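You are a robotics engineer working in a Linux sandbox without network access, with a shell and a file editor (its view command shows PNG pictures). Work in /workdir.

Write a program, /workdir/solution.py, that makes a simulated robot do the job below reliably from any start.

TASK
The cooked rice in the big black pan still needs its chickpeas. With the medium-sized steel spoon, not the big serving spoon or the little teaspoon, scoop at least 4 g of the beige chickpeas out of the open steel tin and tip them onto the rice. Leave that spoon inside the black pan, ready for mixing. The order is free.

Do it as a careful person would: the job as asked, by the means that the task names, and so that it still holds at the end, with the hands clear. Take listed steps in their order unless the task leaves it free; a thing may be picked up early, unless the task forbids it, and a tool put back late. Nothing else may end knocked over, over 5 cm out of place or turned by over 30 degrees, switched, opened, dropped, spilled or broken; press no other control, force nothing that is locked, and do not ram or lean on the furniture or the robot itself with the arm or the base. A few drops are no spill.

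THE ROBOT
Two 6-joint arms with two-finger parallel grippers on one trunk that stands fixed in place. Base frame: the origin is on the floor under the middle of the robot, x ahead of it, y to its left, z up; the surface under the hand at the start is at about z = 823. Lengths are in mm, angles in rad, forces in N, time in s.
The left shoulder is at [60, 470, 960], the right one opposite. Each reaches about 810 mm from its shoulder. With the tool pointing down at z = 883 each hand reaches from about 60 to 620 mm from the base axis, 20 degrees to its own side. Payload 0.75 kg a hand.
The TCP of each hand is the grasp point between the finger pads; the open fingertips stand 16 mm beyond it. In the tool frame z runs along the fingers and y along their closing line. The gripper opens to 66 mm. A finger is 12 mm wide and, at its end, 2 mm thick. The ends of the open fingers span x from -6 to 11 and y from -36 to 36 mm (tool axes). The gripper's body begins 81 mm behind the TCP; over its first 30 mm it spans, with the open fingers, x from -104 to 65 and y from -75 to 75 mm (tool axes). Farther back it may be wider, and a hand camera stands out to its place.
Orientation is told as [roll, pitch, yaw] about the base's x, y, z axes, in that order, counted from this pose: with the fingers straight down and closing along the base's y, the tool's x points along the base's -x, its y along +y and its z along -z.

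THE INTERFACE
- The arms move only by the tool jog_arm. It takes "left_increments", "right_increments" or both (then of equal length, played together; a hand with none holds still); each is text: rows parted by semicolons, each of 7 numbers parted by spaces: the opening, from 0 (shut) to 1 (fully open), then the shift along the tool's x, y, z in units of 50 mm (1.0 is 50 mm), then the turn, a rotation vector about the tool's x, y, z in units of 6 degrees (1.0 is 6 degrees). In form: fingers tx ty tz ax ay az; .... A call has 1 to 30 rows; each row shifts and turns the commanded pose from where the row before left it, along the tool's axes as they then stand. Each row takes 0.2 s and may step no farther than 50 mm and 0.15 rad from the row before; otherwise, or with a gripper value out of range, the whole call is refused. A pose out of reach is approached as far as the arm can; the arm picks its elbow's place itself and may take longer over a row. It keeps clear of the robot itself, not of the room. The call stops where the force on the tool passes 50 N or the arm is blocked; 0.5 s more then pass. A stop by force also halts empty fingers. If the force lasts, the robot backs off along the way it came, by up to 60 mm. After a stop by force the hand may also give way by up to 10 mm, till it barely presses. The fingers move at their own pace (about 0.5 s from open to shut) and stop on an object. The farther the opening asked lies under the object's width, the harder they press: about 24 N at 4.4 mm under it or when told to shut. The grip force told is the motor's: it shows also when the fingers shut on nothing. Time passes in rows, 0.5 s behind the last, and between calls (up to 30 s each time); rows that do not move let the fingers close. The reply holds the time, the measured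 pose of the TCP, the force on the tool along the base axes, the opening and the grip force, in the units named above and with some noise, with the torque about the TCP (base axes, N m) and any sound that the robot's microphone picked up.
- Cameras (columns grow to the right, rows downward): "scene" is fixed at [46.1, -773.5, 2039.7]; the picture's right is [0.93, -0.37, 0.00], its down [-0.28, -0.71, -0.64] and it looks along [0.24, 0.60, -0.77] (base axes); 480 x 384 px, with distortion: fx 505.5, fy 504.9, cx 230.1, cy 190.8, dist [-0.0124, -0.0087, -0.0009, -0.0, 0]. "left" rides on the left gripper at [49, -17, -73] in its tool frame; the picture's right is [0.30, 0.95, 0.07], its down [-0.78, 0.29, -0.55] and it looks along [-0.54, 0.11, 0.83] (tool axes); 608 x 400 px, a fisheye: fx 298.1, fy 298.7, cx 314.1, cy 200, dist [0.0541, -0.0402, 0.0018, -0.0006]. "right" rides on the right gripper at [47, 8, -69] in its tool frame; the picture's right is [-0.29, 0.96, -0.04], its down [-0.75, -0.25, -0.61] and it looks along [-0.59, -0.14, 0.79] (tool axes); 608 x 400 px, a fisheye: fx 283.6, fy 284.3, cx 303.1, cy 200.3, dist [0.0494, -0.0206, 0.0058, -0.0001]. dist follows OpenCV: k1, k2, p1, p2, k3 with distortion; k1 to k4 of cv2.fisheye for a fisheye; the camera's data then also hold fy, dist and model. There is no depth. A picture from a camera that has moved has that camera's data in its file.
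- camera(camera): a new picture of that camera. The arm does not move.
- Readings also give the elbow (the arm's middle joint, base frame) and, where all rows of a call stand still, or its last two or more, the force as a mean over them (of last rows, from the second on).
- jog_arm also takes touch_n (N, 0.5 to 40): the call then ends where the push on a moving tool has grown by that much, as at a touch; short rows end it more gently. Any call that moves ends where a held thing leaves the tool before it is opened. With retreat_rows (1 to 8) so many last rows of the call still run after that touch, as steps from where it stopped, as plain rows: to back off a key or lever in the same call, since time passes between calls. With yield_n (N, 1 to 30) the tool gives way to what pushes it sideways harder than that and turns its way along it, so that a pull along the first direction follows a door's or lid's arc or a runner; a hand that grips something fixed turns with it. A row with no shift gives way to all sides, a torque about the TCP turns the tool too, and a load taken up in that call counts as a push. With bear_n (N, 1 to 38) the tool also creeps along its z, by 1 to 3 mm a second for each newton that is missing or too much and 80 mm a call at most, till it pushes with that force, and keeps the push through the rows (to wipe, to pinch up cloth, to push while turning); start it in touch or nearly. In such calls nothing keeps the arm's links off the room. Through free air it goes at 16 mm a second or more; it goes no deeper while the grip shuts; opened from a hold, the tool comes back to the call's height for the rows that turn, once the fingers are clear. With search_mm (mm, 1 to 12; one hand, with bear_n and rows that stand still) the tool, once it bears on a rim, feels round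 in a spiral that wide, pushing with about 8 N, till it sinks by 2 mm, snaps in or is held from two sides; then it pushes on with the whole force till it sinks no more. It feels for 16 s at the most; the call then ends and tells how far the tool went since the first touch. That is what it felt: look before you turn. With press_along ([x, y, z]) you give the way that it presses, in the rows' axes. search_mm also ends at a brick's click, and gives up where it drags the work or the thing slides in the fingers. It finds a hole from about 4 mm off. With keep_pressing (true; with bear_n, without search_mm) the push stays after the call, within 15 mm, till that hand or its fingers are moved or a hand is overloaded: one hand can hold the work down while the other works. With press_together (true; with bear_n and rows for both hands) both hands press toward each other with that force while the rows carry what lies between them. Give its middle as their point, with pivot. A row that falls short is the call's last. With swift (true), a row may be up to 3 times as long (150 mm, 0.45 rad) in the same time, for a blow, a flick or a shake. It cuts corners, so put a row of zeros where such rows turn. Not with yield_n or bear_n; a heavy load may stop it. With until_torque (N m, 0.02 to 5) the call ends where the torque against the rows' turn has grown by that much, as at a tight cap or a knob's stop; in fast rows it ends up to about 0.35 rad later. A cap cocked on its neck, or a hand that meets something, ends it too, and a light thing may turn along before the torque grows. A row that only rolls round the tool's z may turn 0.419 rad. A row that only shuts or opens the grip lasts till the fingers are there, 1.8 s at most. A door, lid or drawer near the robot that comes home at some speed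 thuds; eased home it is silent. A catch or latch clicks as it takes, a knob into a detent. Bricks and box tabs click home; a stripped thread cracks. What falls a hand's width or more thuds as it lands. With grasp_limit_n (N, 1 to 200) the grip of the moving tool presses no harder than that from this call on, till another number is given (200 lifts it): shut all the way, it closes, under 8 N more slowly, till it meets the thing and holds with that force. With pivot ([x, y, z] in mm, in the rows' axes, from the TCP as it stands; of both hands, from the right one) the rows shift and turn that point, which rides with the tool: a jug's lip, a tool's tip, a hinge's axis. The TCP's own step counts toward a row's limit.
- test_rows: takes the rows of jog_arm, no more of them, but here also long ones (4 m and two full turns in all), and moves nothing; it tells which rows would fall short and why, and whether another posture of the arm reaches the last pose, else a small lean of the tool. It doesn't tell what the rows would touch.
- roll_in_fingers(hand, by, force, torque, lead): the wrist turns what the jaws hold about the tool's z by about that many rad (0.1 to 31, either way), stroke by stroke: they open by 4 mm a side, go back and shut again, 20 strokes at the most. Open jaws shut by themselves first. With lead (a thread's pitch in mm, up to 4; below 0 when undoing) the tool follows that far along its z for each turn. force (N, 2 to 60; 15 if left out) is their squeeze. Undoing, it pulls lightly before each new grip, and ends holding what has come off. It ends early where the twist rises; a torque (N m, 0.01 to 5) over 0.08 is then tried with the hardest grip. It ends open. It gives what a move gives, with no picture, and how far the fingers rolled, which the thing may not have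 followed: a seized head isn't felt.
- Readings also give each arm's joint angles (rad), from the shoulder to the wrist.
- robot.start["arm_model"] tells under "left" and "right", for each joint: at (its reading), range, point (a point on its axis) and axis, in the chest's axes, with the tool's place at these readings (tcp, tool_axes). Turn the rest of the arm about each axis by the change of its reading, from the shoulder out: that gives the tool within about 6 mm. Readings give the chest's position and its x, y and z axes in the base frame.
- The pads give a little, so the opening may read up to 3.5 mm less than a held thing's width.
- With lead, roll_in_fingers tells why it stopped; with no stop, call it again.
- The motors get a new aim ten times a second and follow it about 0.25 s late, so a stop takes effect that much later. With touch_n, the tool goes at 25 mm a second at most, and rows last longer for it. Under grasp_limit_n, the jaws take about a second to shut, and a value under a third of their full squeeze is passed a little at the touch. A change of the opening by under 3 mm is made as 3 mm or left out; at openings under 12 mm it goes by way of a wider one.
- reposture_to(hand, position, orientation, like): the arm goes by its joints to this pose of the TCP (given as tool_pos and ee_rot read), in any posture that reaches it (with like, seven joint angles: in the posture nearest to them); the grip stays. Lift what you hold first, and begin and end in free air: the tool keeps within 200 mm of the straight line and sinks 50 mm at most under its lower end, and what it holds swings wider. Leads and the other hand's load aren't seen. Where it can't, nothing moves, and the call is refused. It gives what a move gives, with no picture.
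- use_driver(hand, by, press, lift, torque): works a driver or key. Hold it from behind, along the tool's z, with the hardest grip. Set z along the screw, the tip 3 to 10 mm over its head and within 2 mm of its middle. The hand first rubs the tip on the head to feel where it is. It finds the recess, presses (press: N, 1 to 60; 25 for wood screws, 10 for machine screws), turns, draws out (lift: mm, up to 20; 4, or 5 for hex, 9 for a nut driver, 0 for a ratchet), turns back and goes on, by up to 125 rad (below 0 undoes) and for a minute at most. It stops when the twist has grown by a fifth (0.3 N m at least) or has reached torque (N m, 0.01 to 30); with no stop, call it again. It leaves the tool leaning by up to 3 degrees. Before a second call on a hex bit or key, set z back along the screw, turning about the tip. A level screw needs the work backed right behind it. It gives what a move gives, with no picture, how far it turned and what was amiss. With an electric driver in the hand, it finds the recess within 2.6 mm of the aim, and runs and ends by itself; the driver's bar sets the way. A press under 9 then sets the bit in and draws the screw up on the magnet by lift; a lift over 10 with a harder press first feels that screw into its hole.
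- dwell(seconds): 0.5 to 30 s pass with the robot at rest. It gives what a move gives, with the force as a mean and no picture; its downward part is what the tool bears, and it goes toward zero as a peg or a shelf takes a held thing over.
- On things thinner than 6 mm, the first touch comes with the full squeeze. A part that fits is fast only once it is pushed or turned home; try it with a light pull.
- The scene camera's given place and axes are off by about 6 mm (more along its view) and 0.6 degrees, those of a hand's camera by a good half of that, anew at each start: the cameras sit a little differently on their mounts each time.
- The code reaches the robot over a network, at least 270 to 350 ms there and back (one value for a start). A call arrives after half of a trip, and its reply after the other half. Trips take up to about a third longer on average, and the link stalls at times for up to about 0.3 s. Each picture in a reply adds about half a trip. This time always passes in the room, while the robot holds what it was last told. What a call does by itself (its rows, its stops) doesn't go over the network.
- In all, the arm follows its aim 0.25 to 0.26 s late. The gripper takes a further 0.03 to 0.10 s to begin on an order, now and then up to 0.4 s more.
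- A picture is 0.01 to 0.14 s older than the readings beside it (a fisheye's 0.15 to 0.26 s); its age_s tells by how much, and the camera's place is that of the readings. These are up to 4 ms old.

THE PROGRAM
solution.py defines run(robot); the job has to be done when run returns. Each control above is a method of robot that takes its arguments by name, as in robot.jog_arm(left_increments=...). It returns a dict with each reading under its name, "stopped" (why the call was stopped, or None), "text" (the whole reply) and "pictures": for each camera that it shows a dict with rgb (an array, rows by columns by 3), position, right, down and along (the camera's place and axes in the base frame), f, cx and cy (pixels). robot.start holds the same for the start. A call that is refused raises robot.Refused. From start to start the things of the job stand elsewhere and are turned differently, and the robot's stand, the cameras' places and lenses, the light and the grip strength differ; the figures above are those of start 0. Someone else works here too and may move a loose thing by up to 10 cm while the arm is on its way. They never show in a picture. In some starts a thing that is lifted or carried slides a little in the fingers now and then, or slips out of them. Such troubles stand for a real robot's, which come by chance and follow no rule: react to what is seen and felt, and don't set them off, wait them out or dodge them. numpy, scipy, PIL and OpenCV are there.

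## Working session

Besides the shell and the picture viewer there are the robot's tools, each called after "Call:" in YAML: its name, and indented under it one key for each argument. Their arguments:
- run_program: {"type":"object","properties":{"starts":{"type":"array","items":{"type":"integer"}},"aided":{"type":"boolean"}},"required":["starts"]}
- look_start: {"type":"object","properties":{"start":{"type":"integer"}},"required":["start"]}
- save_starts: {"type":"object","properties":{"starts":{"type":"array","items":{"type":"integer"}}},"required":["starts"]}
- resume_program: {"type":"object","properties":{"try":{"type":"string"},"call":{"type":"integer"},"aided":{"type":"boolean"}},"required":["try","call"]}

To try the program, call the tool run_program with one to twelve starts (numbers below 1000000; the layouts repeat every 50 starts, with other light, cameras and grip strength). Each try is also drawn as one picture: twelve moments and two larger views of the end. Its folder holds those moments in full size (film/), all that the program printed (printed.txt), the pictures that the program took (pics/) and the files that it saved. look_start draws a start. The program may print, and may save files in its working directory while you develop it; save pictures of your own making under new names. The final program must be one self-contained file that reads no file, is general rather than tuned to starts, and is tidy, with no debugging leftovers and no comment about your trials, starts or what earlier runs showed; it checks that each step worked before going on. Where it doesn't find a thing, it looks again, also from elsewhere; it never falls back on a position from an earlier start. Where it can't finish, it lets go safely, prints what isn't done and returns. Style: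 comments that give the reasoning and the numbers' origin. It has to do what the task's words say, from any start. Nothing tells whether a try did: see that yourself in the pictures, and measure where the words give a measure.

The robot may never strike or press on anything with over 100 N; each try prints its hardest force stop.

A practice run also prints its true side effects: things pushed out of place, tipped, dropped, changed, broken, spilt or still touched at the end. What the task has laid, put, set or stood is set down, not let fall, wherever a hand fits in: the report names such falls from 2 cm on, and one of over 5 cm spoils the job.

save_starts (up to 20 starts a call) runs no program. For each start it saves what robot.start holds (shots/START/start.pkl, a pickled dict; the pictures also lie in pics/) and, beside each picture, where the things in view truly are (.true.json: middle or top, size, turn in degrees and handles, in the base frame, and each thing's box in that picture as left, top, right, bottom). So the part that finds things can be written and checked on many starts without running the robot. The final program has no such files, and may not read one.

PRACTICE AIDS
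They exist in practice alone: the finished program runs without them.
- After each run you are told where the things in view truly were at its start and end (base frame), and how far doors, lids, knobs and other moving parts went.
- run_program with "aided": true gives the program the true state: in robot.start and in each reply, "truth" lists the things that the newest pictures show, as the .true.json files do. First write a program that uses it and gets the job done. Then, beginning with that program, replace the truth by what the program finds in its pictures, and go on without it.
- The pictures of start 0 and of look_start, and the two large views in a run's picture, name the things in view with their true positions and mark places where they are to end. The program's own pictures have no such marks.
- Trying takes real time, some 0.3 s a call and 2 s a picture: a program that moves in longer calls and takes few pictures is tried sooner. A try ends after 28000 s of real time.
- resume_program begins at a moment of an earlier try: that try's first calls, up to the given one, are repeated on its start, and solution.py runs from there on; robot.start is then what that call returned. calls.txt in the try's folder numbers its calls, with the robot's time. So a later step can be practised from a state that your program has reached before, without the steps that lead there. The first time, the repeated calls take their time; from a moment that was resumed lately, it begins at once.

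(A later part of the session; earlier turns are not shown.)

```bash
cd /workdir && cat dev/base1.py && cat dev/e5.py && cat dev/e4.py && cat dev/mont.py
```

```text
class Arm:
    def __init__(s,robot,side):
        s.robot=robot; s.side=side; s.take(robot.start if 't' in robot.start else robot.dwell(seconds=0.5)); s.cp=s.p.copy(); s.cR=s.R.copy(); s.g=s.opening/66 if s.opening>20 else 0.0
        s.g=min(s.g,1.0)
        s.lag={1:np.array([-6,-14,-10,3,-1,-8.])/1000,-1:np.array([2,28,10,8,9,0.])/1000}
        s.dir=np.zeros(6)
    def take(s,r):
        s.r=r; s.p=np.array(r[s.side+'_tool_pos'],float); s.R=rot_of(r[s.side+'_ee_rot']); s.F=np.array(r[s.side+'_wrist_force']); s.opening=r[s.side+'_opening']; s.q=qread(s.side,r)
    def row(s,p,R):
        rv=Rot.from_matrix(s.cR.T@R).as_rotvec(); n=max(1,int(np.ceil(max(np.linalg.norm(p-s.cp)/49,np.linalg.norm(rv)/0.148)))); d=(p-s.cp)/n; rows=[]
        for i in range(n):
            rows.append([s.g,*(s.cR.T@d/50),*(rv/n/(6*D))]); s.cp=s.cp+d; s.cR=s.cR@Rot.from_rotvec(rv/n).as_matrix()
        return rows
    def send(s,rows,tag='',**kw):
        for i in range(0,len(rows),30):
            txt=';'.join(' '.join(f'{v:.5f}' for v in r) for r in rows[i:i+30])
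            r=s.robot.jog_arm(**{s.side+'_increments':txt},**kw); s.take(r)
            if r['stopped'] or 'out of reach' in r['text']:
                print('  STOP',r['stopped'],[l for l in r['text'].split('\n') if 'reach' in l]); s.cp=s.p.copy(); s.cR=s.R.copy(); s.dir[:]=0; break
        LOG.append((tag,dict(r),s.cp.copy(),s.cR.copy()))
        return r
    def joints(s,Q,tag='',**kw):
        qc=ik(s.side,s.cp,s.cR); held=s.q.copy(); q0=s.q.copy(); rows=[]; turn=q0.copy()
        for q in Q:
            for j in range(6):
                d=q[j]-held[j]
                if d*s.dir[j]>0 or abs(d)>0.003:
                    if np.sign(d)!=s.dir[j]: turn[j]=held[j]
                    s.dir[j]=np.sign(d); held[j]=q[j]; qc[j]=q[j]-s.lag[int(s.dir[j])][j]
            rows+=s.row(*fk(s.side,qc))
        r=s.send(rows,tag,**kw)
        for j in range(6):
            if s.dir[j]:
                k=int(s.dir[j]); e=s.q[j]-qc[j]
                if (s.q[j]-turn[j])*k>0.002 or (e-s.lag[k][j])*k<0: s.lag[k][j]+=0.6*(e-s.lag[k][j])
        p,R=fk(s.side,Q[-1])
        print(tag,'t',r['t'],'aim',p,'err',s.p-p,'rerr',Rot.from_matrix(s.R@R.T).as_rotvec()/D,'qerr',np.round((s.q-Q[-1])*1000),'F',s.F,'op',s.opening)
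        return r
    def path(s,poses,tag='',step=10,turn=0.06,**kw):
        p0,R0_=fk(s.side,s.q); Q=[]
        for p,R in poses:
            p=np.array(p,float); rv=Rot.from_matrix(R0_.T@R).as_rotvec(); n=max(1,int(np.ceil(max(np.linalg.norm(p-p0)/step,np.linalg.norm(rv)/turn))))
            ts=np.arange(1,n+1)/n
            if len(poses)==1 and n>2: n+=2; ts=np.arange(1,n+1)/n; ts=ts-np.sin(2*np.pi*ts)/(2*np.pi)*0.7
            for t in ts: Q.append(ik(s.side,p0+(p-p0)*t,R0_@Rot.from_rotvec(rv*t).as_matrix()))
            p0,R0_=p,R
        return s.joints(Q,tag,**kw)
    def go(s,p,R,tag='',step=30,turn=0.1,**kw): return s.path([(p,R)],tag,step,turn,**kw)
    def grip(s,g,tag='grip',**kw):
        s.g=g; r=s.send([[g,0,0,0,0,0,0]],tag,**kw); print(tag,r['t'],s.opening,r[s.side+'_finger_force'],s.F); return r
def spoon_true(r):
    t=truth(r,'spoon'); return t and (t['centre'],t['yaw'],t['tilt'],t['foot_top_z'])
def show(r,tag=''):
    t=truth(r,'chickpea tin'); print('    TRUE',tag,spoon_true(r),t and (t['centre'],t['yaw'],t['tilt']))
def inhand(a):
    t=truth(a.r,'spoon'); Rs=Rz(t['yaw']*D)@Ry(t['tilt']*D); ps=np.array(t['centre'])
    Rh=a.R.T@Rs; ph=a.R.T@(ps+Rs@[94,0,3]-a.p); th=np.arctan2(Rh[2,0],-Rh[0,0])
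    print('    INHAND th',round(th/D,1),'tip',ph,'tail',a.R.T@(ps+Rs@[-94,0,-7]-a.p),'x-60',a.R.T@(ps+Rs@[-60,0,-6.5]-a.p),'grip',a.r['right_finger_force'],a.opening)
    return Rh,ph,th
def extra(r): return [l for l in r['text'].split('\n') if not l.startswith(('left_','right_','chest','t:')) and 'allow' not in l]
def swing(a,p,R,tag='swing',via=()):
    qs=[a.q]+[ik(a.side,*v) for v in via]+[ik(a.side,np.array(p,float),R)]; Q=[]
    for qa,qb in zip(qs,qs[1:]):
        P=[fk(a.side,qa+(qb-qa)*t) for t in np.linspace(0,1,11)]
        n=int(10*max(max(np.linalg.norm(u[0]-v[0])/35,Rot.from_matrix(u[1].T@v[1]).magnitude()/0.12) for u,v in zip(P,P[1:])))+2
        Q+=[qa+(qb-qa)*t for t in np.arange(1,n+1)/n]
    return a.joints(Q,tag)
def repost(a,p,R,tag='repost'):
    q=ik(a.side,np.array(p,float),R); ql=q*np.array([-1,1,1,-1,1,-1]) if a.side=='left' else q
    q0=a.q
    r=a.robot.reposture_to(hand=a.side,position=[float(v) for v in p],orientation=[float(v) for v in rpy_of(R)],like=[float(v) for v in np.insert(ql,2,0)])
    a.take(r); a.cp=np.array(p,float); a.cR=R; a.dir[:]=0; LOG.append((tag,dict(r),a.cp.copy(),a.cR.copy()))
    print(tag,r['t'],'err',a.p-p,'qerr',np.round((a.q-q)*1000),'dir',np.sign(q-q0),extra(r)); return r
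def rel(a,tag):
    t=truth(a.r,'spoon')
    if t: 
        Rs=Rz(t['yaw']*D); h=np.array(t['handles'][0]); c=np.array(t['centre'])
        print('    REL',tag,a.side,'centre',a.R.T@(c-a.p),'handle',a.R.T@(h-a.p),t['yaw'],t['tilt'],'op',a.opening,a.r[a.side+'_finger_force'])
def snap2(robot,tag=''):
    snap(robot,'left',tag); return snap(robot,'right',tag)
def run(robot):
  try: run1(robot)
  finally: save()
def run1(robot):
    a=Arm(robot,'right'); b=Arm(robot,'left')
    LOG.append(('start',dict(robot.start),None,None))
    tip=np.array([2.5,0,16.])
    # survey views for offline work
    for p,az,le in [((300,-330,1080),20,-15),((380,-200,1060),60,-5),((260,-120,1060),-10,5)]:
        swing(a,p,Rz(az*D)@Ry(-le*D)@R0); snap(robot,'right','survey')
    a.g=0.45
    for h in [130,50,22]:
        sp=truth(a.r,'spoon'); tin=truth(a.r,'chickpea tin'); z0=tin['foot_top_z'][0]; yaw=sp['yaw']*D
        ex=np.array([np.cos(yaw),np.sin(yaw),0]); g=np.array(sp['centre'])+10*ex; g[2]=z0
        R=Rz(yaw)@R0; sg=1
        if abs(ik('right',g,R)[5])>2.3: R=Rz(yaw+np.pi)@R0; sg=-1
        if h>100: swing(a,g-R@tip+[0,0,h],R,'pre')
        else: a.go(g-R@tip+[0,0,h],R,'pre')
        snap(robot,'right','pre')
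    a.go(g-R@tip+[0,0,-15],R,'touch',step=3,touch_n=8); print('touch z',(a.p+a.R@tip)[2]-z0); rel(a,'touch')
    a.grip(0); rel(a,'grip'); snap(robot,'right','held')
    a.go(a.p+[0,0,140],R,'lift'); rel(a,'lift')
    M=np.array([400,-120,1100.]); g=55*D; xs=np.array([np.cos(g),0,-np.sin(g)]); zs=np.array([0,-1.,0]); ys=np.cross(zs,xs)
    Ra=frame(-zs,sg*ys); Rb=frame(zs,-ys); X=np.array([2.5,0,0])
    repost(a,a.p+[0,0,100],R)
    swing(a,M+35*xs+8*zs-Ra@X,Ra); rel(a,'h1')
    swing(b,M-90*zs-Rb@X,Rb); snap2(robot,'h1far')
    b.go(M+8*ys-Rb@X,Rb,'in',step=15); rel(b,'in'); snap2(robot,'h1in'); snap(robot,'scene')
    b.grip(0,grasp_limit_n=2); rel(b,'probe'); print(extra(b.r)); a.take(b.r); rel(a,'probe')
    off=(b.opening-10)/2; print('OFF',off); snap2(robot,'probe')
    b.grip(0.7)
    b.go(b.p-off*ys,Rb,'centre'); rel(b,'centred')
    b.grip(0,grasp_limit_n=200); rel(b,'both'); a.take(b.r); rel(a,'both')
    a.grip(0.7); b.take(a.r); rel(b,'alone')
    a.go(a.p+80*zs,Ra,'back'); snap2(robot,'alone')
    M=b.p+b.R@X
    Re=frame(xs,-ys); Rf=frame(xs,-zs); E=M-52*xs-6*zs
    swing(a,E-90*xs-Re@X,Re); snap2(robot,'h2far')
    a.go(E+8*ys-Re@X,Re,'in',step=15); rel(a,'in'); snap2(robot,'h2in')
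    a.grip(0,grasp_limit_n=2); rel(a,'probe'); off=(a.opening-12)/2; print('OFF',off)
    a.grip(0.7)
    a.go(a.p+a.R@X-off*ys-Rf@X,Rf,'roll'); rel(a,'rolled'); snap2(robot,'h2f')
    a.grip(0,grasp_limit_n=200); rel(a,'both')
    b.grip(0.7); a.take(b.r); rel(a,'alone')
    b.go(b.p-100*zs,Rb,'back'); snap2(robot,'done'); snap(robot,'scene')
    for az,al in [(20,60),(20,10)]:
        Rs=Rz(az*D)@Ry(al*D); swing(a,[330,-160,1120],frame(Rs[:,0],-Rs[:,2])); inhand(a); snap(robot,'right','inhand')
def run(robot):
    a=Arm(robot,'right'); b=Arm(robot,'left')
    t=truth(a.r,'chickpea tin'); z0=t['foot_top_z'][0]
    Rl=Rz(-80*D)@Ry(-50*D)@R0
    b.go([270,-130,z0+200],Rl,'left'); b.go([250,150,z0+250],Rz(-55*D)@Ry(-20*D)@R0,'left')
    a.go(a.p+[0,0,110],a.R,'lift'); Rh,ph,th=inhand(a)
    tin=np.array(truth(a.r,'chickpea tin')['centre']); tin[2]=z0
    az=46*D; e=np.array([np.cos(az),np.sin(az),0])
    def pose(u,h,al):
        R=Rz(az)@Ry(al*D)@Rh.T; return tin+u*e+[0,0,h]-R@ph,R
    a.go(*pose(0,130,60),'over'); Rh,ph,th=inhand(a)
    a.go(*pose(0,110,72),'over'); inhand(a)
    Rl=Rz(-55*D)@Ry(-5*D)@R0
    b.go(tin+[-125,180,290]-Rl@np.array([49,-17,-73.]),Rl,'left'); snap(robot,'left'); snap(robot,'right')
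    for u,h,al in [(-3,45,72),(0,28,70),(8,16,66),(25,15,57),(41,19,50),(43,32,45),(43,50,36),(42,75,22),(38,105,0),(30,125,-8)]:
        a.go(*pose(u,h,al),f'scoop {u,h,al}',step=5,turn=0.04); show(a.r); inhand(a)
        if h in (19,50,125): snap(robot,'right')
        if h in (19,50,75,125): snap(robot,'left')
    snap(robot,'scene')
    save()
import sys,glob,cv2,numpy as np
# mont.py out cols scale files...
out,cols,sc=sys.argv[1],int(sys.argv[2]),float(sys.argv[3]); fs=sys.argv[4:]
ims=[]
for f in fs:
    im=cv2.imread(f); c=np.zeros((400,608,3),np.uint8); 
    if im.shape[0]>400 or im.shape[1]>608:
        k=min(400/im.shape[0],608/im.shape[1]); im=cv2.resize(im,None,fx=k,fy=k,interpolation=cv2.INTER_AREA)
    c[:im.shape[0],:im.shape[1]]=im[:400,:608]
    c=cv2.resize(c,None,fx=sc,fy=sc,interpolation=cv2.INTER_CUBIC if sc>1 else cv2.INTER_AREA)
    cv2.putText(c,f.split('/')[-3][-12:]+'/'+f.split('/')[-1][:-4],(4,14),0,0.45,(0,255,255),1); ims.append(c)
while len(ims)%cols: ims.append(ims[0]*0)
cv2.imwrite(out,np.vstack([np.hstack(ims[i:i+cols]) for i in range(0,len(ims),cols)]))
```

```bash
cd /workdir && cat runs/011_start7/printed.txt | cut -c1-220 | head -120; ls runs/011_start7/pics runs/011_start7; cat shots/7/pics/*right.true.json
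```

```text
swing t 2.4 aim [ 300. -330. 1080.] err [ 0.1 -0.1  2.6] rerr [ 0.37 -0.71 -0.32] qerr [-1. -7. -3.  1. -3.  5.] F [13.2  7.7  6.4] op 66.0
swing t 5.4 aim [ 380. -200. 1060.] err [ 1.3  0.3 -1.8] rerr [-0.04 -0.11 -0.  ] qerr [-0.  4.  0. -2. -4. -3.] F [-13.4 -12.5  -7.2] op 66.0
swing t 9.2 aim [ 260. -120. 1060.] err [-1.6 -0.3 -1.8] rerr [-0.52 -0.01 -0.01] qerr [ 7.  2.  4. -4.  3.  5.] F [ 9.7 17.9  6.8] op 66.0
pre t 13.0 aim [ 291.45 -274.02  965.  ] err [-0.75  1.02  1.  ] rerr [ 0.34 -0.14  0.2 ] qerr [ 0. -4.  1.  3. -3. -4.] F [11.2 11.   3.1] op 30.0
pre t 15.4 aim [ 291.45 -274.02  885.  ] err [-0.85  0.92  0.3 ] rerr [ 0.35 -0.2  -0.08] qerr [ 2. -6.  3.  5. -6.  1.] F [1.2 2.6 8.1] op 30.0
pre t 17.1 aim [ 291.45 -274.02  857.  ] err [-0.45 -0.38  0.9 ] rerr [ 0.06  0.2  -0.37] qerr [-3. -3. -0.  5.  6.  1.] F [1.7 2.6 7.7] op 30.0
  STOP stopped in row 11 (right hand): the force on the tool changed by as much as was asked; the commanded pose now lies on the row's line, as far along as the tool got []
touch t 20.7 aim [ 291.45 -274.02  820.  ] err [ 0.15 -0.38 15.8 ] rerr [ 0.17  0.23 -0.48] qerr [ -5. -42. -14.   7.  57.  -1.] F [1.2 1.8 5.5] op 30.0
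touch z 0.8101999725327005
    REL touch right centre [12.88 -0.13  8.85] handle [40.07 -0.88  8.96] -74.0 0 op 30.0 0.0
grip 22.0 2.8 33.0 [2.9 2.2 1.4]
    REL grip right centre [13.51  0.97  7.95] handle [39.73 -0.05  9.06] -74.0 6 op 2.8 33.0
lift t 24.8 aim [ 291.7 -274.3  975.9] err [ 1.9 -2.3 -1.1] rerr [-0.08 -0.14 -0.08] qerr [-8.  0.  4. -2. -5. -7.] F [  2.3  -0.1 -11.2] op 2.8
    REL lift right centre [12.57  1.9   8.78] handle [38.53  2.02  8.73] -75.0 5 op 2.8 32.8
repost 26.3 err [  1.2   0.4 -14.5] qerr [ -1.  26.  22.  -2. -13.   3.] dir [-1. -1. -1.  1.  1. -1.] []
swing t 31.2 aim [ 421.51 -128.   1069.28] err [ -1.71   0.1  -13.68] rerr [-1.24  1.22  0.46] qerr [  0.  16.  10. -15.  -1.  -1.] F [3.5 0.2 5.5] op 2.8
    REL h1 right centre [ 15.96 -11.81  13.91] handle [ 42.01 -11.23  12.55] 2.0 86 op 2.8 33.0
swing t 35.8 aim [ 401.43  -30.   1097.95] err [ 1.37 -0.   -4.05] rerr [0.68 0.13 0.4 ] qerr [  0.   3.   3.   7. -10.  -1.] F [ 2.2 -1.6  5.3] op 66.0
in t 39.6 aim [ 407.99 -120.   1102.54] err [ 0.81 -1.   -2.34] rerr [-0.01  0.06  0.24] qerr [-0.  6. -2. -5. -2.  5.] F [-13.   17.5  -0.8] op 66.0
    REL in left centre [-28.26  28.    -7.03] handle [-2.2  26.88 -6.09] 3.0 86 op 66.0 0.0
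grip 47.2 34.6 1.3 [-3.8  4.1  1. ]
    REL probe left centre [-29.15  20.65  -8.12] handle [-3.67 18.63 -8.13] 3.0 86 op 34.6 1.3
[]
    REL probe right centre [ 15.7  -12.76  13.49] handle [ 41.22 -11.46  13.15] 3.0 86 op 2.8 33.5
OFF 12.3
grip 51.1 45.8 0.0 [1.2 0.1 0.6]
centre t 52.2 aim [ 391.82 -125.9  1090.15] err [ 2.18 -1.5  -7.35] rerr [0.51 0.52 0.12] qerr [ 0. 14. -6.  1. -2. -4.] F [ 16.9 -18.3  -3. ] op 45.8
    REL centred left centre [-22.9    3.57 -11.19] handle [  3.16   2.66 -11.42] 3.0 86 op 45.8 0.0
grip 53.5 2.8 33.2 [ 10.8 -12.2   0.2]
    REL both left centre [-24.32   4.67 -11.53] handle [  2.32   4.66 -10.82] 3.0 85 op 2.8 33.2
    REL both right centre [ 15.32 -11.87  13.77] handle [ 41.93 -12.02  12.34] 3.0 85 op 2.8 32.7
grip 55.3 45.8 0.0 [-1.9 -1.8  2.8]
    REL alone left centre [-24.12   4.47 -11.63] handle [  2.52   4.41 -10.91] 3.0 85 op 2.8 32.8
back t 57.2 aim [ 421.5 -208.9 1054.2] err [ 0.1  1.3 -8. ] rerr [-0.73  0.98  0.27] qerr [ 3. 15.  0. -9. -3.  4.] F [16.6  5.4 -5.2] op 45.8
swing t 66.5 aim [ 311.24 -118.43 1201.68] err [-3.14  1.53 -6.28] rerr [-0.52  0.74 -0.05] qerr [ 6.  1. 17.  5.  0.  9.] F [ 1.4 -0.1 -8.2] op 45.8
in t 70.2 aim [ 369.41 -118.43 1132.55] err [-0.61  1.43 -5.45] rerr [-0.23  0.57 -0.62] qerr [ 1. 10.  2.  2.  2. 12.] F [0.6 3.4 7.8] op 45.8
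    REL in right centre [-2.6   6.62 68.32] handle [-2.35  6.55 41.69] 2.0 84 op 45.8 0.1
grip 77.3 12.4 1.7 [-0.4  3.9  6.2]
    REL probe right centre [-2.67 -1.83 67.16] handle [-2.52 -1.61 40.54] 2.0 84 op 12.4 1.7
OFF 0.20000000000000018
grip 78.6 46.4 0.0 [-3.6 -4.3 -0.6]
roll t 83.1 aim [ 369.87 -118.7  1125.04] err [ 0.93 -0.   -3.34] rerr [-0.52  0.33  0.27] qerr [ -4.   3.   4.   4.  -2. -10.] F [ 3.7  8.9 -0.5] op 46.4
    REL rolled right centre [ 4.03  4.03 62.46] handle [ 3.03  3.9  36.41] 2.0 84 op 46.4 0.1
grip 85.5 1.8 32.9 [ 1.4  7.2 -0.4]
    REL both right centre [ 3.58  2.91 62.65] handle [ 4.03  0.09 36.83] 13.0 95 op 1.8 32.9
grip 87.3 46.2 0.1 [ 3.2 -5.7 -2.7]
    REL alone right centre [ 3.45  2.82 63.02] handle [ 3.85 -0.18 37.22] 12.0 96 op 1.6 33.3
back t 89.4 aim [ 391.2  -27.3 1089.3] err [2.9 1.2 2. ] rerr [-0.34  0.12  0.77] qerr [  2.  -3.   2. -13.  -5.   6.] F [ 13.9 -12.5  -1.8] op 46.2
swing t 95.3 aim [ 330. -160. 1120.] err [-1.3  0.8  0.8] rerr [-0.1  -0.06  0.29] qerr [ 4.  1. -4. -0.  5. -3.] F [ 7.2 15.5  8.4] op 1.6
    INHAND th 94.7 tip [ 20.18   8.01 157.29] tail [  2.92  -6.71 -29.6 ] x-60 [ 5.79 -2.77  4.05] grip 33.0 1.6
swing t 99.0 aim [ 330. -160. 1120.] err [-0.8 -0.5  2.5] rerr [ 0.59  0.72 -0.1 ] qerr [  2.  -7.  -7.  23.  -4. -12.] F [ 4.5 14.5  1.5] op 1.6
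    INHAND th 92.1 tip [  4.18   3.71 156.27] tail [ -2.49  -7.65 -31.54] x-60 [-1.28 -4.29  2.28] grip 33.3 1.6
runs/011_start7:
calls.txt
film
film.png
log.pkl
pics
printed.txt
solution.py

runs/011_start7/pics:
000_left.json
000_left.png
000_right.json
000_right.png
000_scene.json
000_scene.png
002_right.json
002_right.png
005_right.json
005_right.png
007_right.json
007_right.png
010_right.json
010_right.png
012_right.json
012_right.png
014_right.json
014_right.png
018_right.json
018_right.png
025_left.json
025_left.png
026_right.json
026_right.png
028_left.json
028_left.png
029_right.json
029_right.png
030_scene.json
030_scene.png
033_left.json
033_left.png
034_right.json
034_right.png
041_left.json
041_left.png
042_right.json
042_right.png
046_left.json
046_left.png
047_right.json
047_right.png
050_left.json
050_left.png
051_right.json
051_right.png
057_left.json
057_left.png
058_right.json
058_right.png
063_left.json
063_left.png
064_right.json
064_right.png
065_scene.json
065_scene.png
067_right.json
067_right.png
070_right.json
070_right.png
{"time_s": 0.0, "things": [{"name": "spoon", "centre": [288.0, -262.0, 827.0], "size": [189.0, 39.0, 18.0], "yaw": -74.0, "tilt": 0, "foot_top_z": [819.0, 836.0], "handles": [[280.0, -236.0, 827.0]], "box": [189, 32, 302, 112]}, {"name": "chickpea tin", "centre": [365.0, -106.0, 869.0], "size": [84.0, 84.0, 100.0], "yaw": 11.0, "tilt": 0, "foot_top_z": [819.0, 919.0], "box": [335, 67, 413, 162]}, {"name": "black cooking pan", "centre": [442.0, 190.0, 875.0], "size": [369.0, 312.0, 113.0], "yaw": -78.0, "tilt": 0, "foot_top_z": [819.0, 932.0], "handles": [[554.0, 45.0, 918.0], [331.0, 335.0, 918.0]], "box": [446, -9, 640, 174]}, {"name": "steel tumbler", "centre": [467.0, -134.0, 865.0], "size": [74.0, 72.0, 92.0], "yaw": -98.0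, "tilt": 0, "foot_top_z": [819.0, 910.0], "box": [334, 152, 390, 218]}, {"name": "steel tumbler", "centre": [600.0, -220.0, 865.0], "size": [74.0, 72.0, 92.0], "yaw": -47.0, "tilt": 0, "foot_top_z": [819.0, 910.0], "box": [300, 216, 346, 275]}]}
```

```bash
cd /workdir && python dev/mont.py /tmp/m.png 3 1 start0/pics/000_scene.png start0/pics/000_right.png start0/pics/000_left.png shots/7/pics/*scene.png shots/7/pics/*right.png shots/7/pics/*left.png; cat tab.py; python tab.py
```

```text
import json,pickle,glob,numpy as np
for i in range(50):
    try: s=pickle.load(open(f'shots/{i}/start.pkl','rb'))
    except: continue
    T={}
    for c in ['scene','left','right']:
        for t in json.load(open(f'shots/{i}/pics/000_{c}.true.json'))['things']: T[t['name']]=t
    o=f'{i:2d} '
    for n in ['spoon','chickpea tin','black cooking pan']:
        t=T[n]; o+=f"| {[int(v) for v in t['centre'][:2]]} {[int(v) for v in t['size']]} y{t['yaw']:.0f} z{t['foot_top_z'][0]:.0f} "
    o+=str([ (n,[int(v) for v in T[n]['centre'][:2]]) for n in T if n not in ['spoon','chickpea tin','black cooking pan','tea pan']])
    print(o)
for i in range(0,40,4):
    s=pickle.load(open(f'shots/{i}/start.pkl','rb'))
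    print(i,s['left_tool_pos'],s['right_tool_pos'],s['pictures']['scene']['position'],s['pictures']['scene']['along'],s['pictures']['scene']['f'])
 0 | [408, -154] [189, 39, 18] y168 z823 | [490, -2] [84, 84, 100] y-65 z823 | [470, 329] [369, 312, 113] y-54 z823 [('steel tumbler', [573, 77])]
 1 | [291, -346] [189, 39, 18] y103 z821 | [404, -180] [84, 84, 100] y93 z821 | [442, 124] [369, 312, 113] y-37 z821 [('steel tumbler', [516, -286])]
 2 | [401, -351] [189, 39, 18] y-166 z828 | [458, -198] [84, 84, 100] y-109 z828 | [440, 55] [369, 312, 113] y-71 z828 [('steel tumbler', [624, -334]), ('teaspoon', [586, -462])]
 3 | [361, -390] [189, 39, 18] y9 z827 | [452, -188] [84, 84, 100] y98 z827 | [460, 44] [369, 312, 113] y-165 z827 [('sponge', [384, 589]), ('chickpea tin lid', [590, 347]), ('steel tumbler', [571, -182]), ('dish brush', [382, 784]), ('dish cloth', [609, 648])]
 4 | [328, -164] [189, 39, 18] y165 z812 | [348, 62] [84, 84, 100] y93 z812 | [421, 354] [369, 312, 113] y-1 z812 [('steel rice spoon', [491, -369]), ('large burner knob', [616, -494])]
 5 | [515, -178] [189, 39, 18] y-148 z811 | [506, -10] [84, 84, 100] y44 z811 | [585, 238] [369, 312, 113] y-169 z811 []
 6 | [398, -222] [189, 39, 18] y117 z824 | [290, -129] [84, 84, 100] y63 z824 | [448, 252] [369, 312, 113] y-178 z824 [('steel tumbler', [556, -65])]
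 7 | [288, -262] [189, 39, 18] y-74 z819 | [365, -106] [84, 84, 100] y11 z819 | [442, 190] [369, 312, 113] y-78 z819 [('steel tumbler', [600, -220])]
 8 | [323, -325] [189, 39, 18] y113 z822 | [321, -157] [84, 84, 100] y132 z822 | [443, 102] [369, 312, 113] y180 z822 [('steel tumbler', [542, -286])]
 9 | [383, -312] [189, 39, 18] y-141 z814 | [414, -166] [84, 84, 100] y-5 z814 | [489, 148] [369, 312, 113] y96 z814 [('steel tumbler', [638, -184])]
10 | [331, -268] [189, 39, 18] y17 z814 | [460, -95] [84, 84, 100] y-39 z814 | [421, 196] [369, 312, 113] y-94 z814 [('steel tumbler', [572, -72])]
11 | [431, -250] [189, 39, 18] y-31 z813 | [505, -128] [84, 84, 100] y-96 z813 | [423, 134] [369, 312, 113] y111 z813 [('steel tumbler', [623, -88])]
12 | [469, -304] [189, 39, 18] y99 z823 | [352, -124] [84, 84, 100] y-166 z823 | [435, 176] [369, 312, 113] y108 z823 [('steel tumbler', [613, -179])]
13 | [389, -185] [189, 39, 18] y-90 z814 | [262, -85] [84, 84, 100] y-140 z814 | [471, 210] [369, 312, 113] y-22 z814 [('steel tumbler', [586, -188])]
14 | [294, -277] [189, 39, 18] y87 z816 | [351, -129] [84, 84, 100] y-171 z816 | [513, 142] [369, 312, 113] y-19 z816 [('steel tumbler', [561, -283])]
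15 | [299, -345] [189, 39, 18] y70 z829 | [381, -171] [84, 84, 100] y-166 z829 | [350, 133] [369, 312, 113] y-100 z829 [('steel tumbler', [498, -334])]
16 | [441, -276] [189, 39, 18] y106 z820 | [354, -110] [84, 84, 100] y-97 z820 | [469, 169] [369, 312, 113] y78 z820 [('steel tumbler', [648, -102])]
17 | [421, -159] [189, 39, 18] y155 z822 | [445, 16] [84, 84, 100] y-12 z822 | [410, 295] [369, 312, 113] y-63 z822 [('steel tumbler', [619, -127])]
18 | [530, -241] [189, 39, 18] y9 z820 | [464, -52] [84, 84, 100] y-119 z820 | [581, 274] [369, 312, 113] y-79 z820 []
19 | [402, -342] [189, 39, 18] y145 z813 | [331, -107] [84, 84, 100] y-19 z813 | [462, 198] [369, 312, 113] y-100 z813 [('steel tumbler', [602, -264])]
20 | [375, -301] [189, 39, 18] y-172 z821 | [349, -163] [84, 84, 100] y-144 z821 | [389, 107] [369, 312, 113] y-161 z821 [('steel tumbler', [644, -149])]
21 | [303, -296] [189, 39, 18] y-11 z824 | [393, -191] [84, 84, 100] y-97 z829 | [487, 95] [369, 312, 113] y88 z829 [('steel tumbler', [620, -301])]
22 | [401, -286] [189, 39, 18] y6 z823 | [478, -131] [84, 84, 100] y173 z823 | [504, 122] [369, 312, 113] y117 z823 [('steel tumbler', [599, -262])]
23 | [453, -209] [189, 39, 18] y-143 z823 | [456, -71] [84, 84, 100] y101 z823 | [609, 252] [369, 312, 113] y-90 z823 []
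24 | [381, -128] [189, 39, 18] y-92 z811 | [518, -149] [84, 84, 100] y-129 z811 | [479, 181] [369, 312, 113] y-165 z811 []
25 | [392, -296] [189, 39, 18] y-3 z826 | [431, -86] [84, 84, 100] y-176 z826 | [460, 177] [369, 312, 113] y175 z826 [('steel tumbler', [627, -191])]
26 | [394, -342] [189, 39, 18] y26 z829 | [374, -166] [84, 84, 100] y-37 z829 | [404, 135] [369, 312, 113] y-171 z829 [('steel tumbler', [558, -298])]
27 | [438, -250] [189, 39, 18] y-36 z817 | [522, -61] [84, 84, 100] y62 z817 | [519, 231] [369, 312, 113] y-82 z817 [('steel tumbler', [628, -48])]
28 | [462, -300] [189, 39, 18] y94 z819 | [346, -126] [84, 84, 100] y-132 z819 | [517, 138] [369, 312, 113] y176 z819 [('steel tumbler', [590, -265])]
29 | [395, -329] [189, 39, 18] y-130 z813 | [393, -173] [84, 84, 100] y-165 z813 | [529, 92] [369, 312, 113] y-170 z813 [('steel tumbler', [611, -289])]
30 | [296, -243] [189, 39, 18] y-59 z815 | [425, -250] [84, 84, 100] y172 z815 | [459, 95] [369, 312, 113] y75 z815 [('steel tumbler', [565, -314])]
31 | [344, -289] [189, 39, 18] y106 z812 | [457, -145] [84, 84, 100] y67 z812 | [427, 134] [369, 312, 113] y-96 z812 [('steel tumbler', [658, -153])]
32 | [475, -292] [189, 39, 18] y-95 z820 | [477, -98] [84, 84, 100] y148 z820 | [462, 197] [369, 312, 113] y-85 z820 [('steel tumbler', [633, -85])]
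33 | [504, -192] [189, 39, 18] y-168 z817 | [434, -24] [84, 84, 100] y-177 z817 | [431, 267] [369, 312, 113] y-96 z817 [('steel tumbler', [630, -62])]
34 | [477, -218] [189, 39, 18] y29 z810 | [533, -83] [84, 84, 100] y-53 z810 | [520, 205] [369, 312, 113] y170 z810 [('steel tumbler', [624, -171])]
35 | [387, -311] [189, 39, 18] y166 z819 | [399, -181] [84, 84, 100] y-138 z819 | [550, 153] [369, 312, 113] y94 z819 [('steel tumbler', [635, -302])]
36 | [464, -316] [189, 39, 18] y68 z815 | [429, -86] [84, 84, 100] y-15 z815 | [496, 158] [369, 312, 113] y-178 z815 [('steel tumbler', [618, -197])]
37 | [510, -367] [189, 39, 18] y110 z825 | [391, -174] [84, 84, 100] y-25 z825 | [422, 120] [369, 312, 113] y-79 z825 []
38 | [319, -260] [189, 39, 18] y-13 z821 | [434, -83] [84, 84, 100] y-86 z821 | [439, 154] [369, 312, 113] y153 z821 [('steel tumbler', [596, -122])]
39 | [322, -385] [189, 39, 18] y35 z822 | [450, -270] [84, 84, 100] y-159 z822 | [448, 135] [369, 312, 113] y13 z822 [('steel tumbler', [570, -149])]
0 [282.0, 215.4, 1123.4] [300.2, -469.6, 1157.2] [  46.1 -773.5 2039.7] [ 0.2376  0.5968 -0.7664] 505.5
4 [310.7, 281.0, 1171.5] [300.5, -470.2, 1157.4] [ 910.9 -220.2 1776.3] [-0.6294  0.1825 -0.7553] 368.9
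8 [286.2, 51.0, 1120.0] [295.4, -196.4, 1122.0] [ 675.1 -490.6 1717.2] [-0.3842  0.414  -0.8252] 468.6
12 [274.7, 95.8, 1122.0] [263.0, -122.5, 1121.8] [ 708.8  428.6 1769.3] [-0.4203 -0.4378 -0.7948] 529.1
16 [268.2, 110.3, 1118.7] [309.8, -172.5, 1118.2] [ 897.6  545.6 2029.4] [-0.4426 -0.4131 -0.7959] 529.1
20 [283.4, 65.2, 1119.7] [330.4, -257.6, 1121.0] [ 661.6  362.2 1727.6] [-0.4358 -0.4263 -0.7927] 518.7
24 [267.3, 113.2, 1110.8] [261.5, -125.1, 1109.8] [ 672.6  588.3 1603.2] [-0.3247 -0.626  -0.709 ] 518.7
28 [277.0, 85.6, 1117.2] [265.9, -116.6, 1117.3] [ 736.3 -614.6 1598.5] [-0.3501  0.6115 -0.7096] 366.8
32 [261.8, 126.4, 1118.9] [275.8, -90.6, 1118.5] [ 826.4 -523.2 1641.7] [-0.4868  0.4694 -0.7367] 398.6
36 [277.9, 84.7, 1114.2] [258.4, -132.6, 1113.7] [ 806.9 -715.6 1455.7] [-0.4269  0.7053 -0.566 ] 357.0
```

View /tmp/m.png

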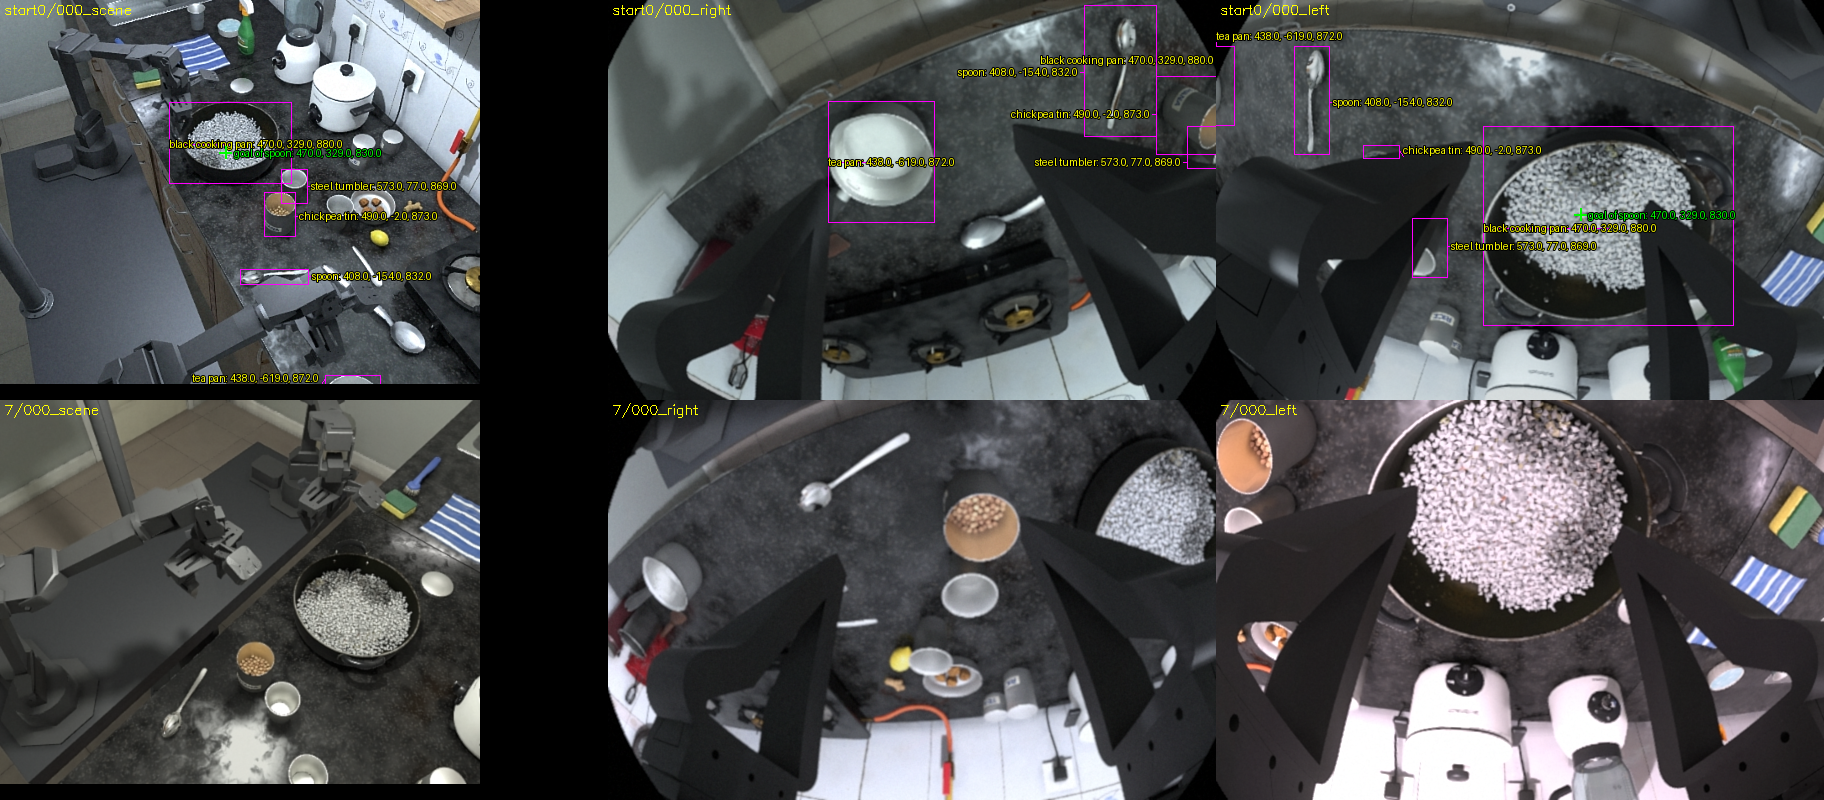

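```bash
cd /workdir && P=runs/011_start7/pics; python dev/mont.py /tmp/m.png 3 1 $P/010_right.png $P/014_right.png $P/018_right.png $P/025_left.png $P/028_left.png $P/029_right.png $P/041_left.png $P/047_right.png $P/051_right.png $P/057_left.png $P/058_right.png $P/070_right.png; cat runs/011_start10/printed.txt | cut -c1-200 | head -40
```

```text
swing t 2.3 aim [ 300. -330. 1080.] err [-1.9 -1.1  2.6] rerr [ 0.57 -0.76 -0.36] qerr [ -3. -16.   7.   3.  -6.   4.] F [13.7  7.   4.8] op 65.9
swing t 5.2 aim [ 380. -200. 1060.] err [ 0.3 -0.8 -0.4] rerr [-0.05 -0.23  0.01] qerr [-0. -1.  5. -2. -6. -3.] F [-13.5 -12.4  -8.2] op 65.9
swing t 8.9 aim [ 260. -120. 1060.] err [ 1.1  0.2 -0.2] rerr [-0.16 -0.25 -0.04] qerr [ 0.  2. -1. -6. -1. -1.] F [ 9.5 16.3  4.7] op 65.9
pre t 11.6 aim [ 342.95 -264.35  960.  ] err [0.95 2.45 0.2 ] rerr [-0.14  0.08 -0.1 ] qerr [  4.   8. -12.   0.   6.   5.] F [14.3 10.7  1.4] op 30.0
pre t 13.8 aim [ 342.95 -264.35  880.  ] err [-0.25 -0.85 -1.6 ] rerr [-0.16  0.13 -0.1 ] qerr [-1.  4.  3.  0. -2.  0.] F [2.  2.7 6.9] op 30.0
pre t 15.3 aim [ 342.95 -264.35  852.  ] err [ 0.25 -0.85  0.2 ] rerr [-0.16  0.13 -0.1 ] qerr [-1.  1. -0. -0.  4. -2.] F [2.4 2.  6.7] op 30.0
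  STOP stopped in row 10 (right hand): the force on the tool changed by as much as was asked; the commanded pose now lies on the row's line, as far along as the tool got []
touch t 18.6 aim [ 342.95 -264.35  815.  ] err [-0.15 -1.05 16.2 ] rerr [ 0.03 -0.11  0.07] qerr [ -1. -42.  -7.   0.  47.  -4.] F [ 0.1 -0.7  3.1] op 29.8
touch z 1.1950320033226944
    REL touch right centre [12.06  0.98  8.18] handle [38.02  1.63  9.12] 17.0 0 op 29.8 0.0
grip 19.8 3.5 24.7 [1.6 1.5 0.3]
    REL grip right centre [11.36 -0.5   8.28] handle [37.61 -0.84  9.22] 17.0 3 op 3.5 24.7
lift t 22.5 aim [ 342.7 -265.2  971.3] err [ 0.2 -0.4 -0.1] rerr [ 0.36 -0.19  0.02] qerr [-2. -5.  6.  3. -7. -5.] F [  0.2   0.4 -11.2] op 3.5
    REL lift right centre [ 9.84 -1.64  8.14] handle [37.05 -1.69  9.01] 16.0 3 op 3.5 24.9
repost 23.9 err [  1.2   0.7 -17. ] qerr [ -3.  32.  20.   2. -11.  -3.] dir [ 1. -1. -1. -1.  1.  1.] []
swing t 28.5 aim [ 421.51 -128.   1069.28] err [ -1.11   0.1  -14.08] rerr [-1.67  1.64  0.61] qerr [  0.  18.   5. -22.  -2.  12.] F [ 1.6 -0.1  3.9] op 1.5
    REL h1 right centre [ -7.21 -19.36  18.53] handle [ 13.36 -13.18   3.99] 67.0 68 op 1.5 25.0
swing t 33.3 aim [ 401.43  -30.   1097.95] err [ 1.27  2.1  -3.65] rerr [0.39 0.18 0.25] qerr [ 4.  1.  8.  1. -1.  4.] F [ 2.1 -1.2  5.2] op 65.9
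in t 36.8 aim [ 407.99 -120.   1102.54] err [ 2.51  0.6  -2.84] rerr [0.22 0.29 0.48] qerr [ 2.  3.  3. -3. -6.  1.] F [-14.1  17.9  -1.6] op 65.9
    REL in left centre [-50.76  36.89  -9.17] handle [-29.96  29.94   5.7 ] 70.0 68 op 65.9 0.0
grip 44.0 14.6 1.1 [-4.6  4.1  1.1]
    REL probe left centre [-52.4   28.35 -10.9 ] handle [-32.18  20.39   3.89] 75.0 71 op 14.6 1.1
[]
    REL probe right centre [ -7.64 -19.56  18.29] handle [ 12.38 -12.52   2.78] 75.0 71 op 1.5 24.7
OFF 2.3
grip 46.0 46.5 0.1 [-6.   5.8  1.4]
centre t 47.1 aim [ 406.32 -122.5  1096.18] err [ 1.38 -0.4   0.12] rerr [-0.24  0.12  0.45] qerr [  0.   2.  -1. -11.  -5.   9.] F [ 4.8 -3.7  4.1] op 46.5
    REL centred left centre [-51.12  30.28 -12.11] handle [-30.44  23.33   3.93] 71.0 69 op 46.5 0.1
grip 48.5 0.0 19.6 [0.7 0.9 2.2]
    REL both left centre [-51.38  25.67 -13.21] handle [-32.07  18.3    3.73] 75.0 69 op 0.0 19.6
    REL both right centre [ -7.53 -19.65  19.09] handle [ 11.55 -13.14   1.55] 75.0 69 op 1.5 24.6
grip 49.8 46.6 0.1 [4.6 1.  4.2]
    REL alone left centre [-211.93  169.77  -23.28] handle [-203.37  181.99   -1.23] 55.0 17 op 0.0 19.4
back t 51.6 aim [ 424.2 -209.7 1054.3] err [-1.2  1.1 -8.3] rerr [-0.54  1.27  0.11] qerr [ 3. 12.  9. -4. -4.  1.] F [16.8  4.7 -5.7] op 46.6
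swing t 60.6 aim [ 320.93 -115.9  1212.17] err [-1.13  3.8  -4.37] rerr [-0.8   0.79  0.41] qerr [  3.  17. -15.   7.  14.  -8.] F [  2.   -0.9 -10.9] op 46.6
in t 63.9 aim [ 379.1  -115.9  1143.04] err [ 0.1   2.1  -3.14] rerr [-0.    0.51  0.41] qerr [-2.  5.  1. 10. -3. -6.] F [0.9 3.7 8. ] op 46.6
    REL in right centre [-15.78 177.06 262.84] handle [  5.1  190.37 253.69] 52.0 17 op 46.6 0.2
grip 68.4 0.0 19.2 [2.4 4.6 8. ]
    REL probe right centre [-16.53 174.18 259.41] handle [  4.39 187.53 250.4 ] 52.0 17 op 0.0 19.2
OFF -6.0
```

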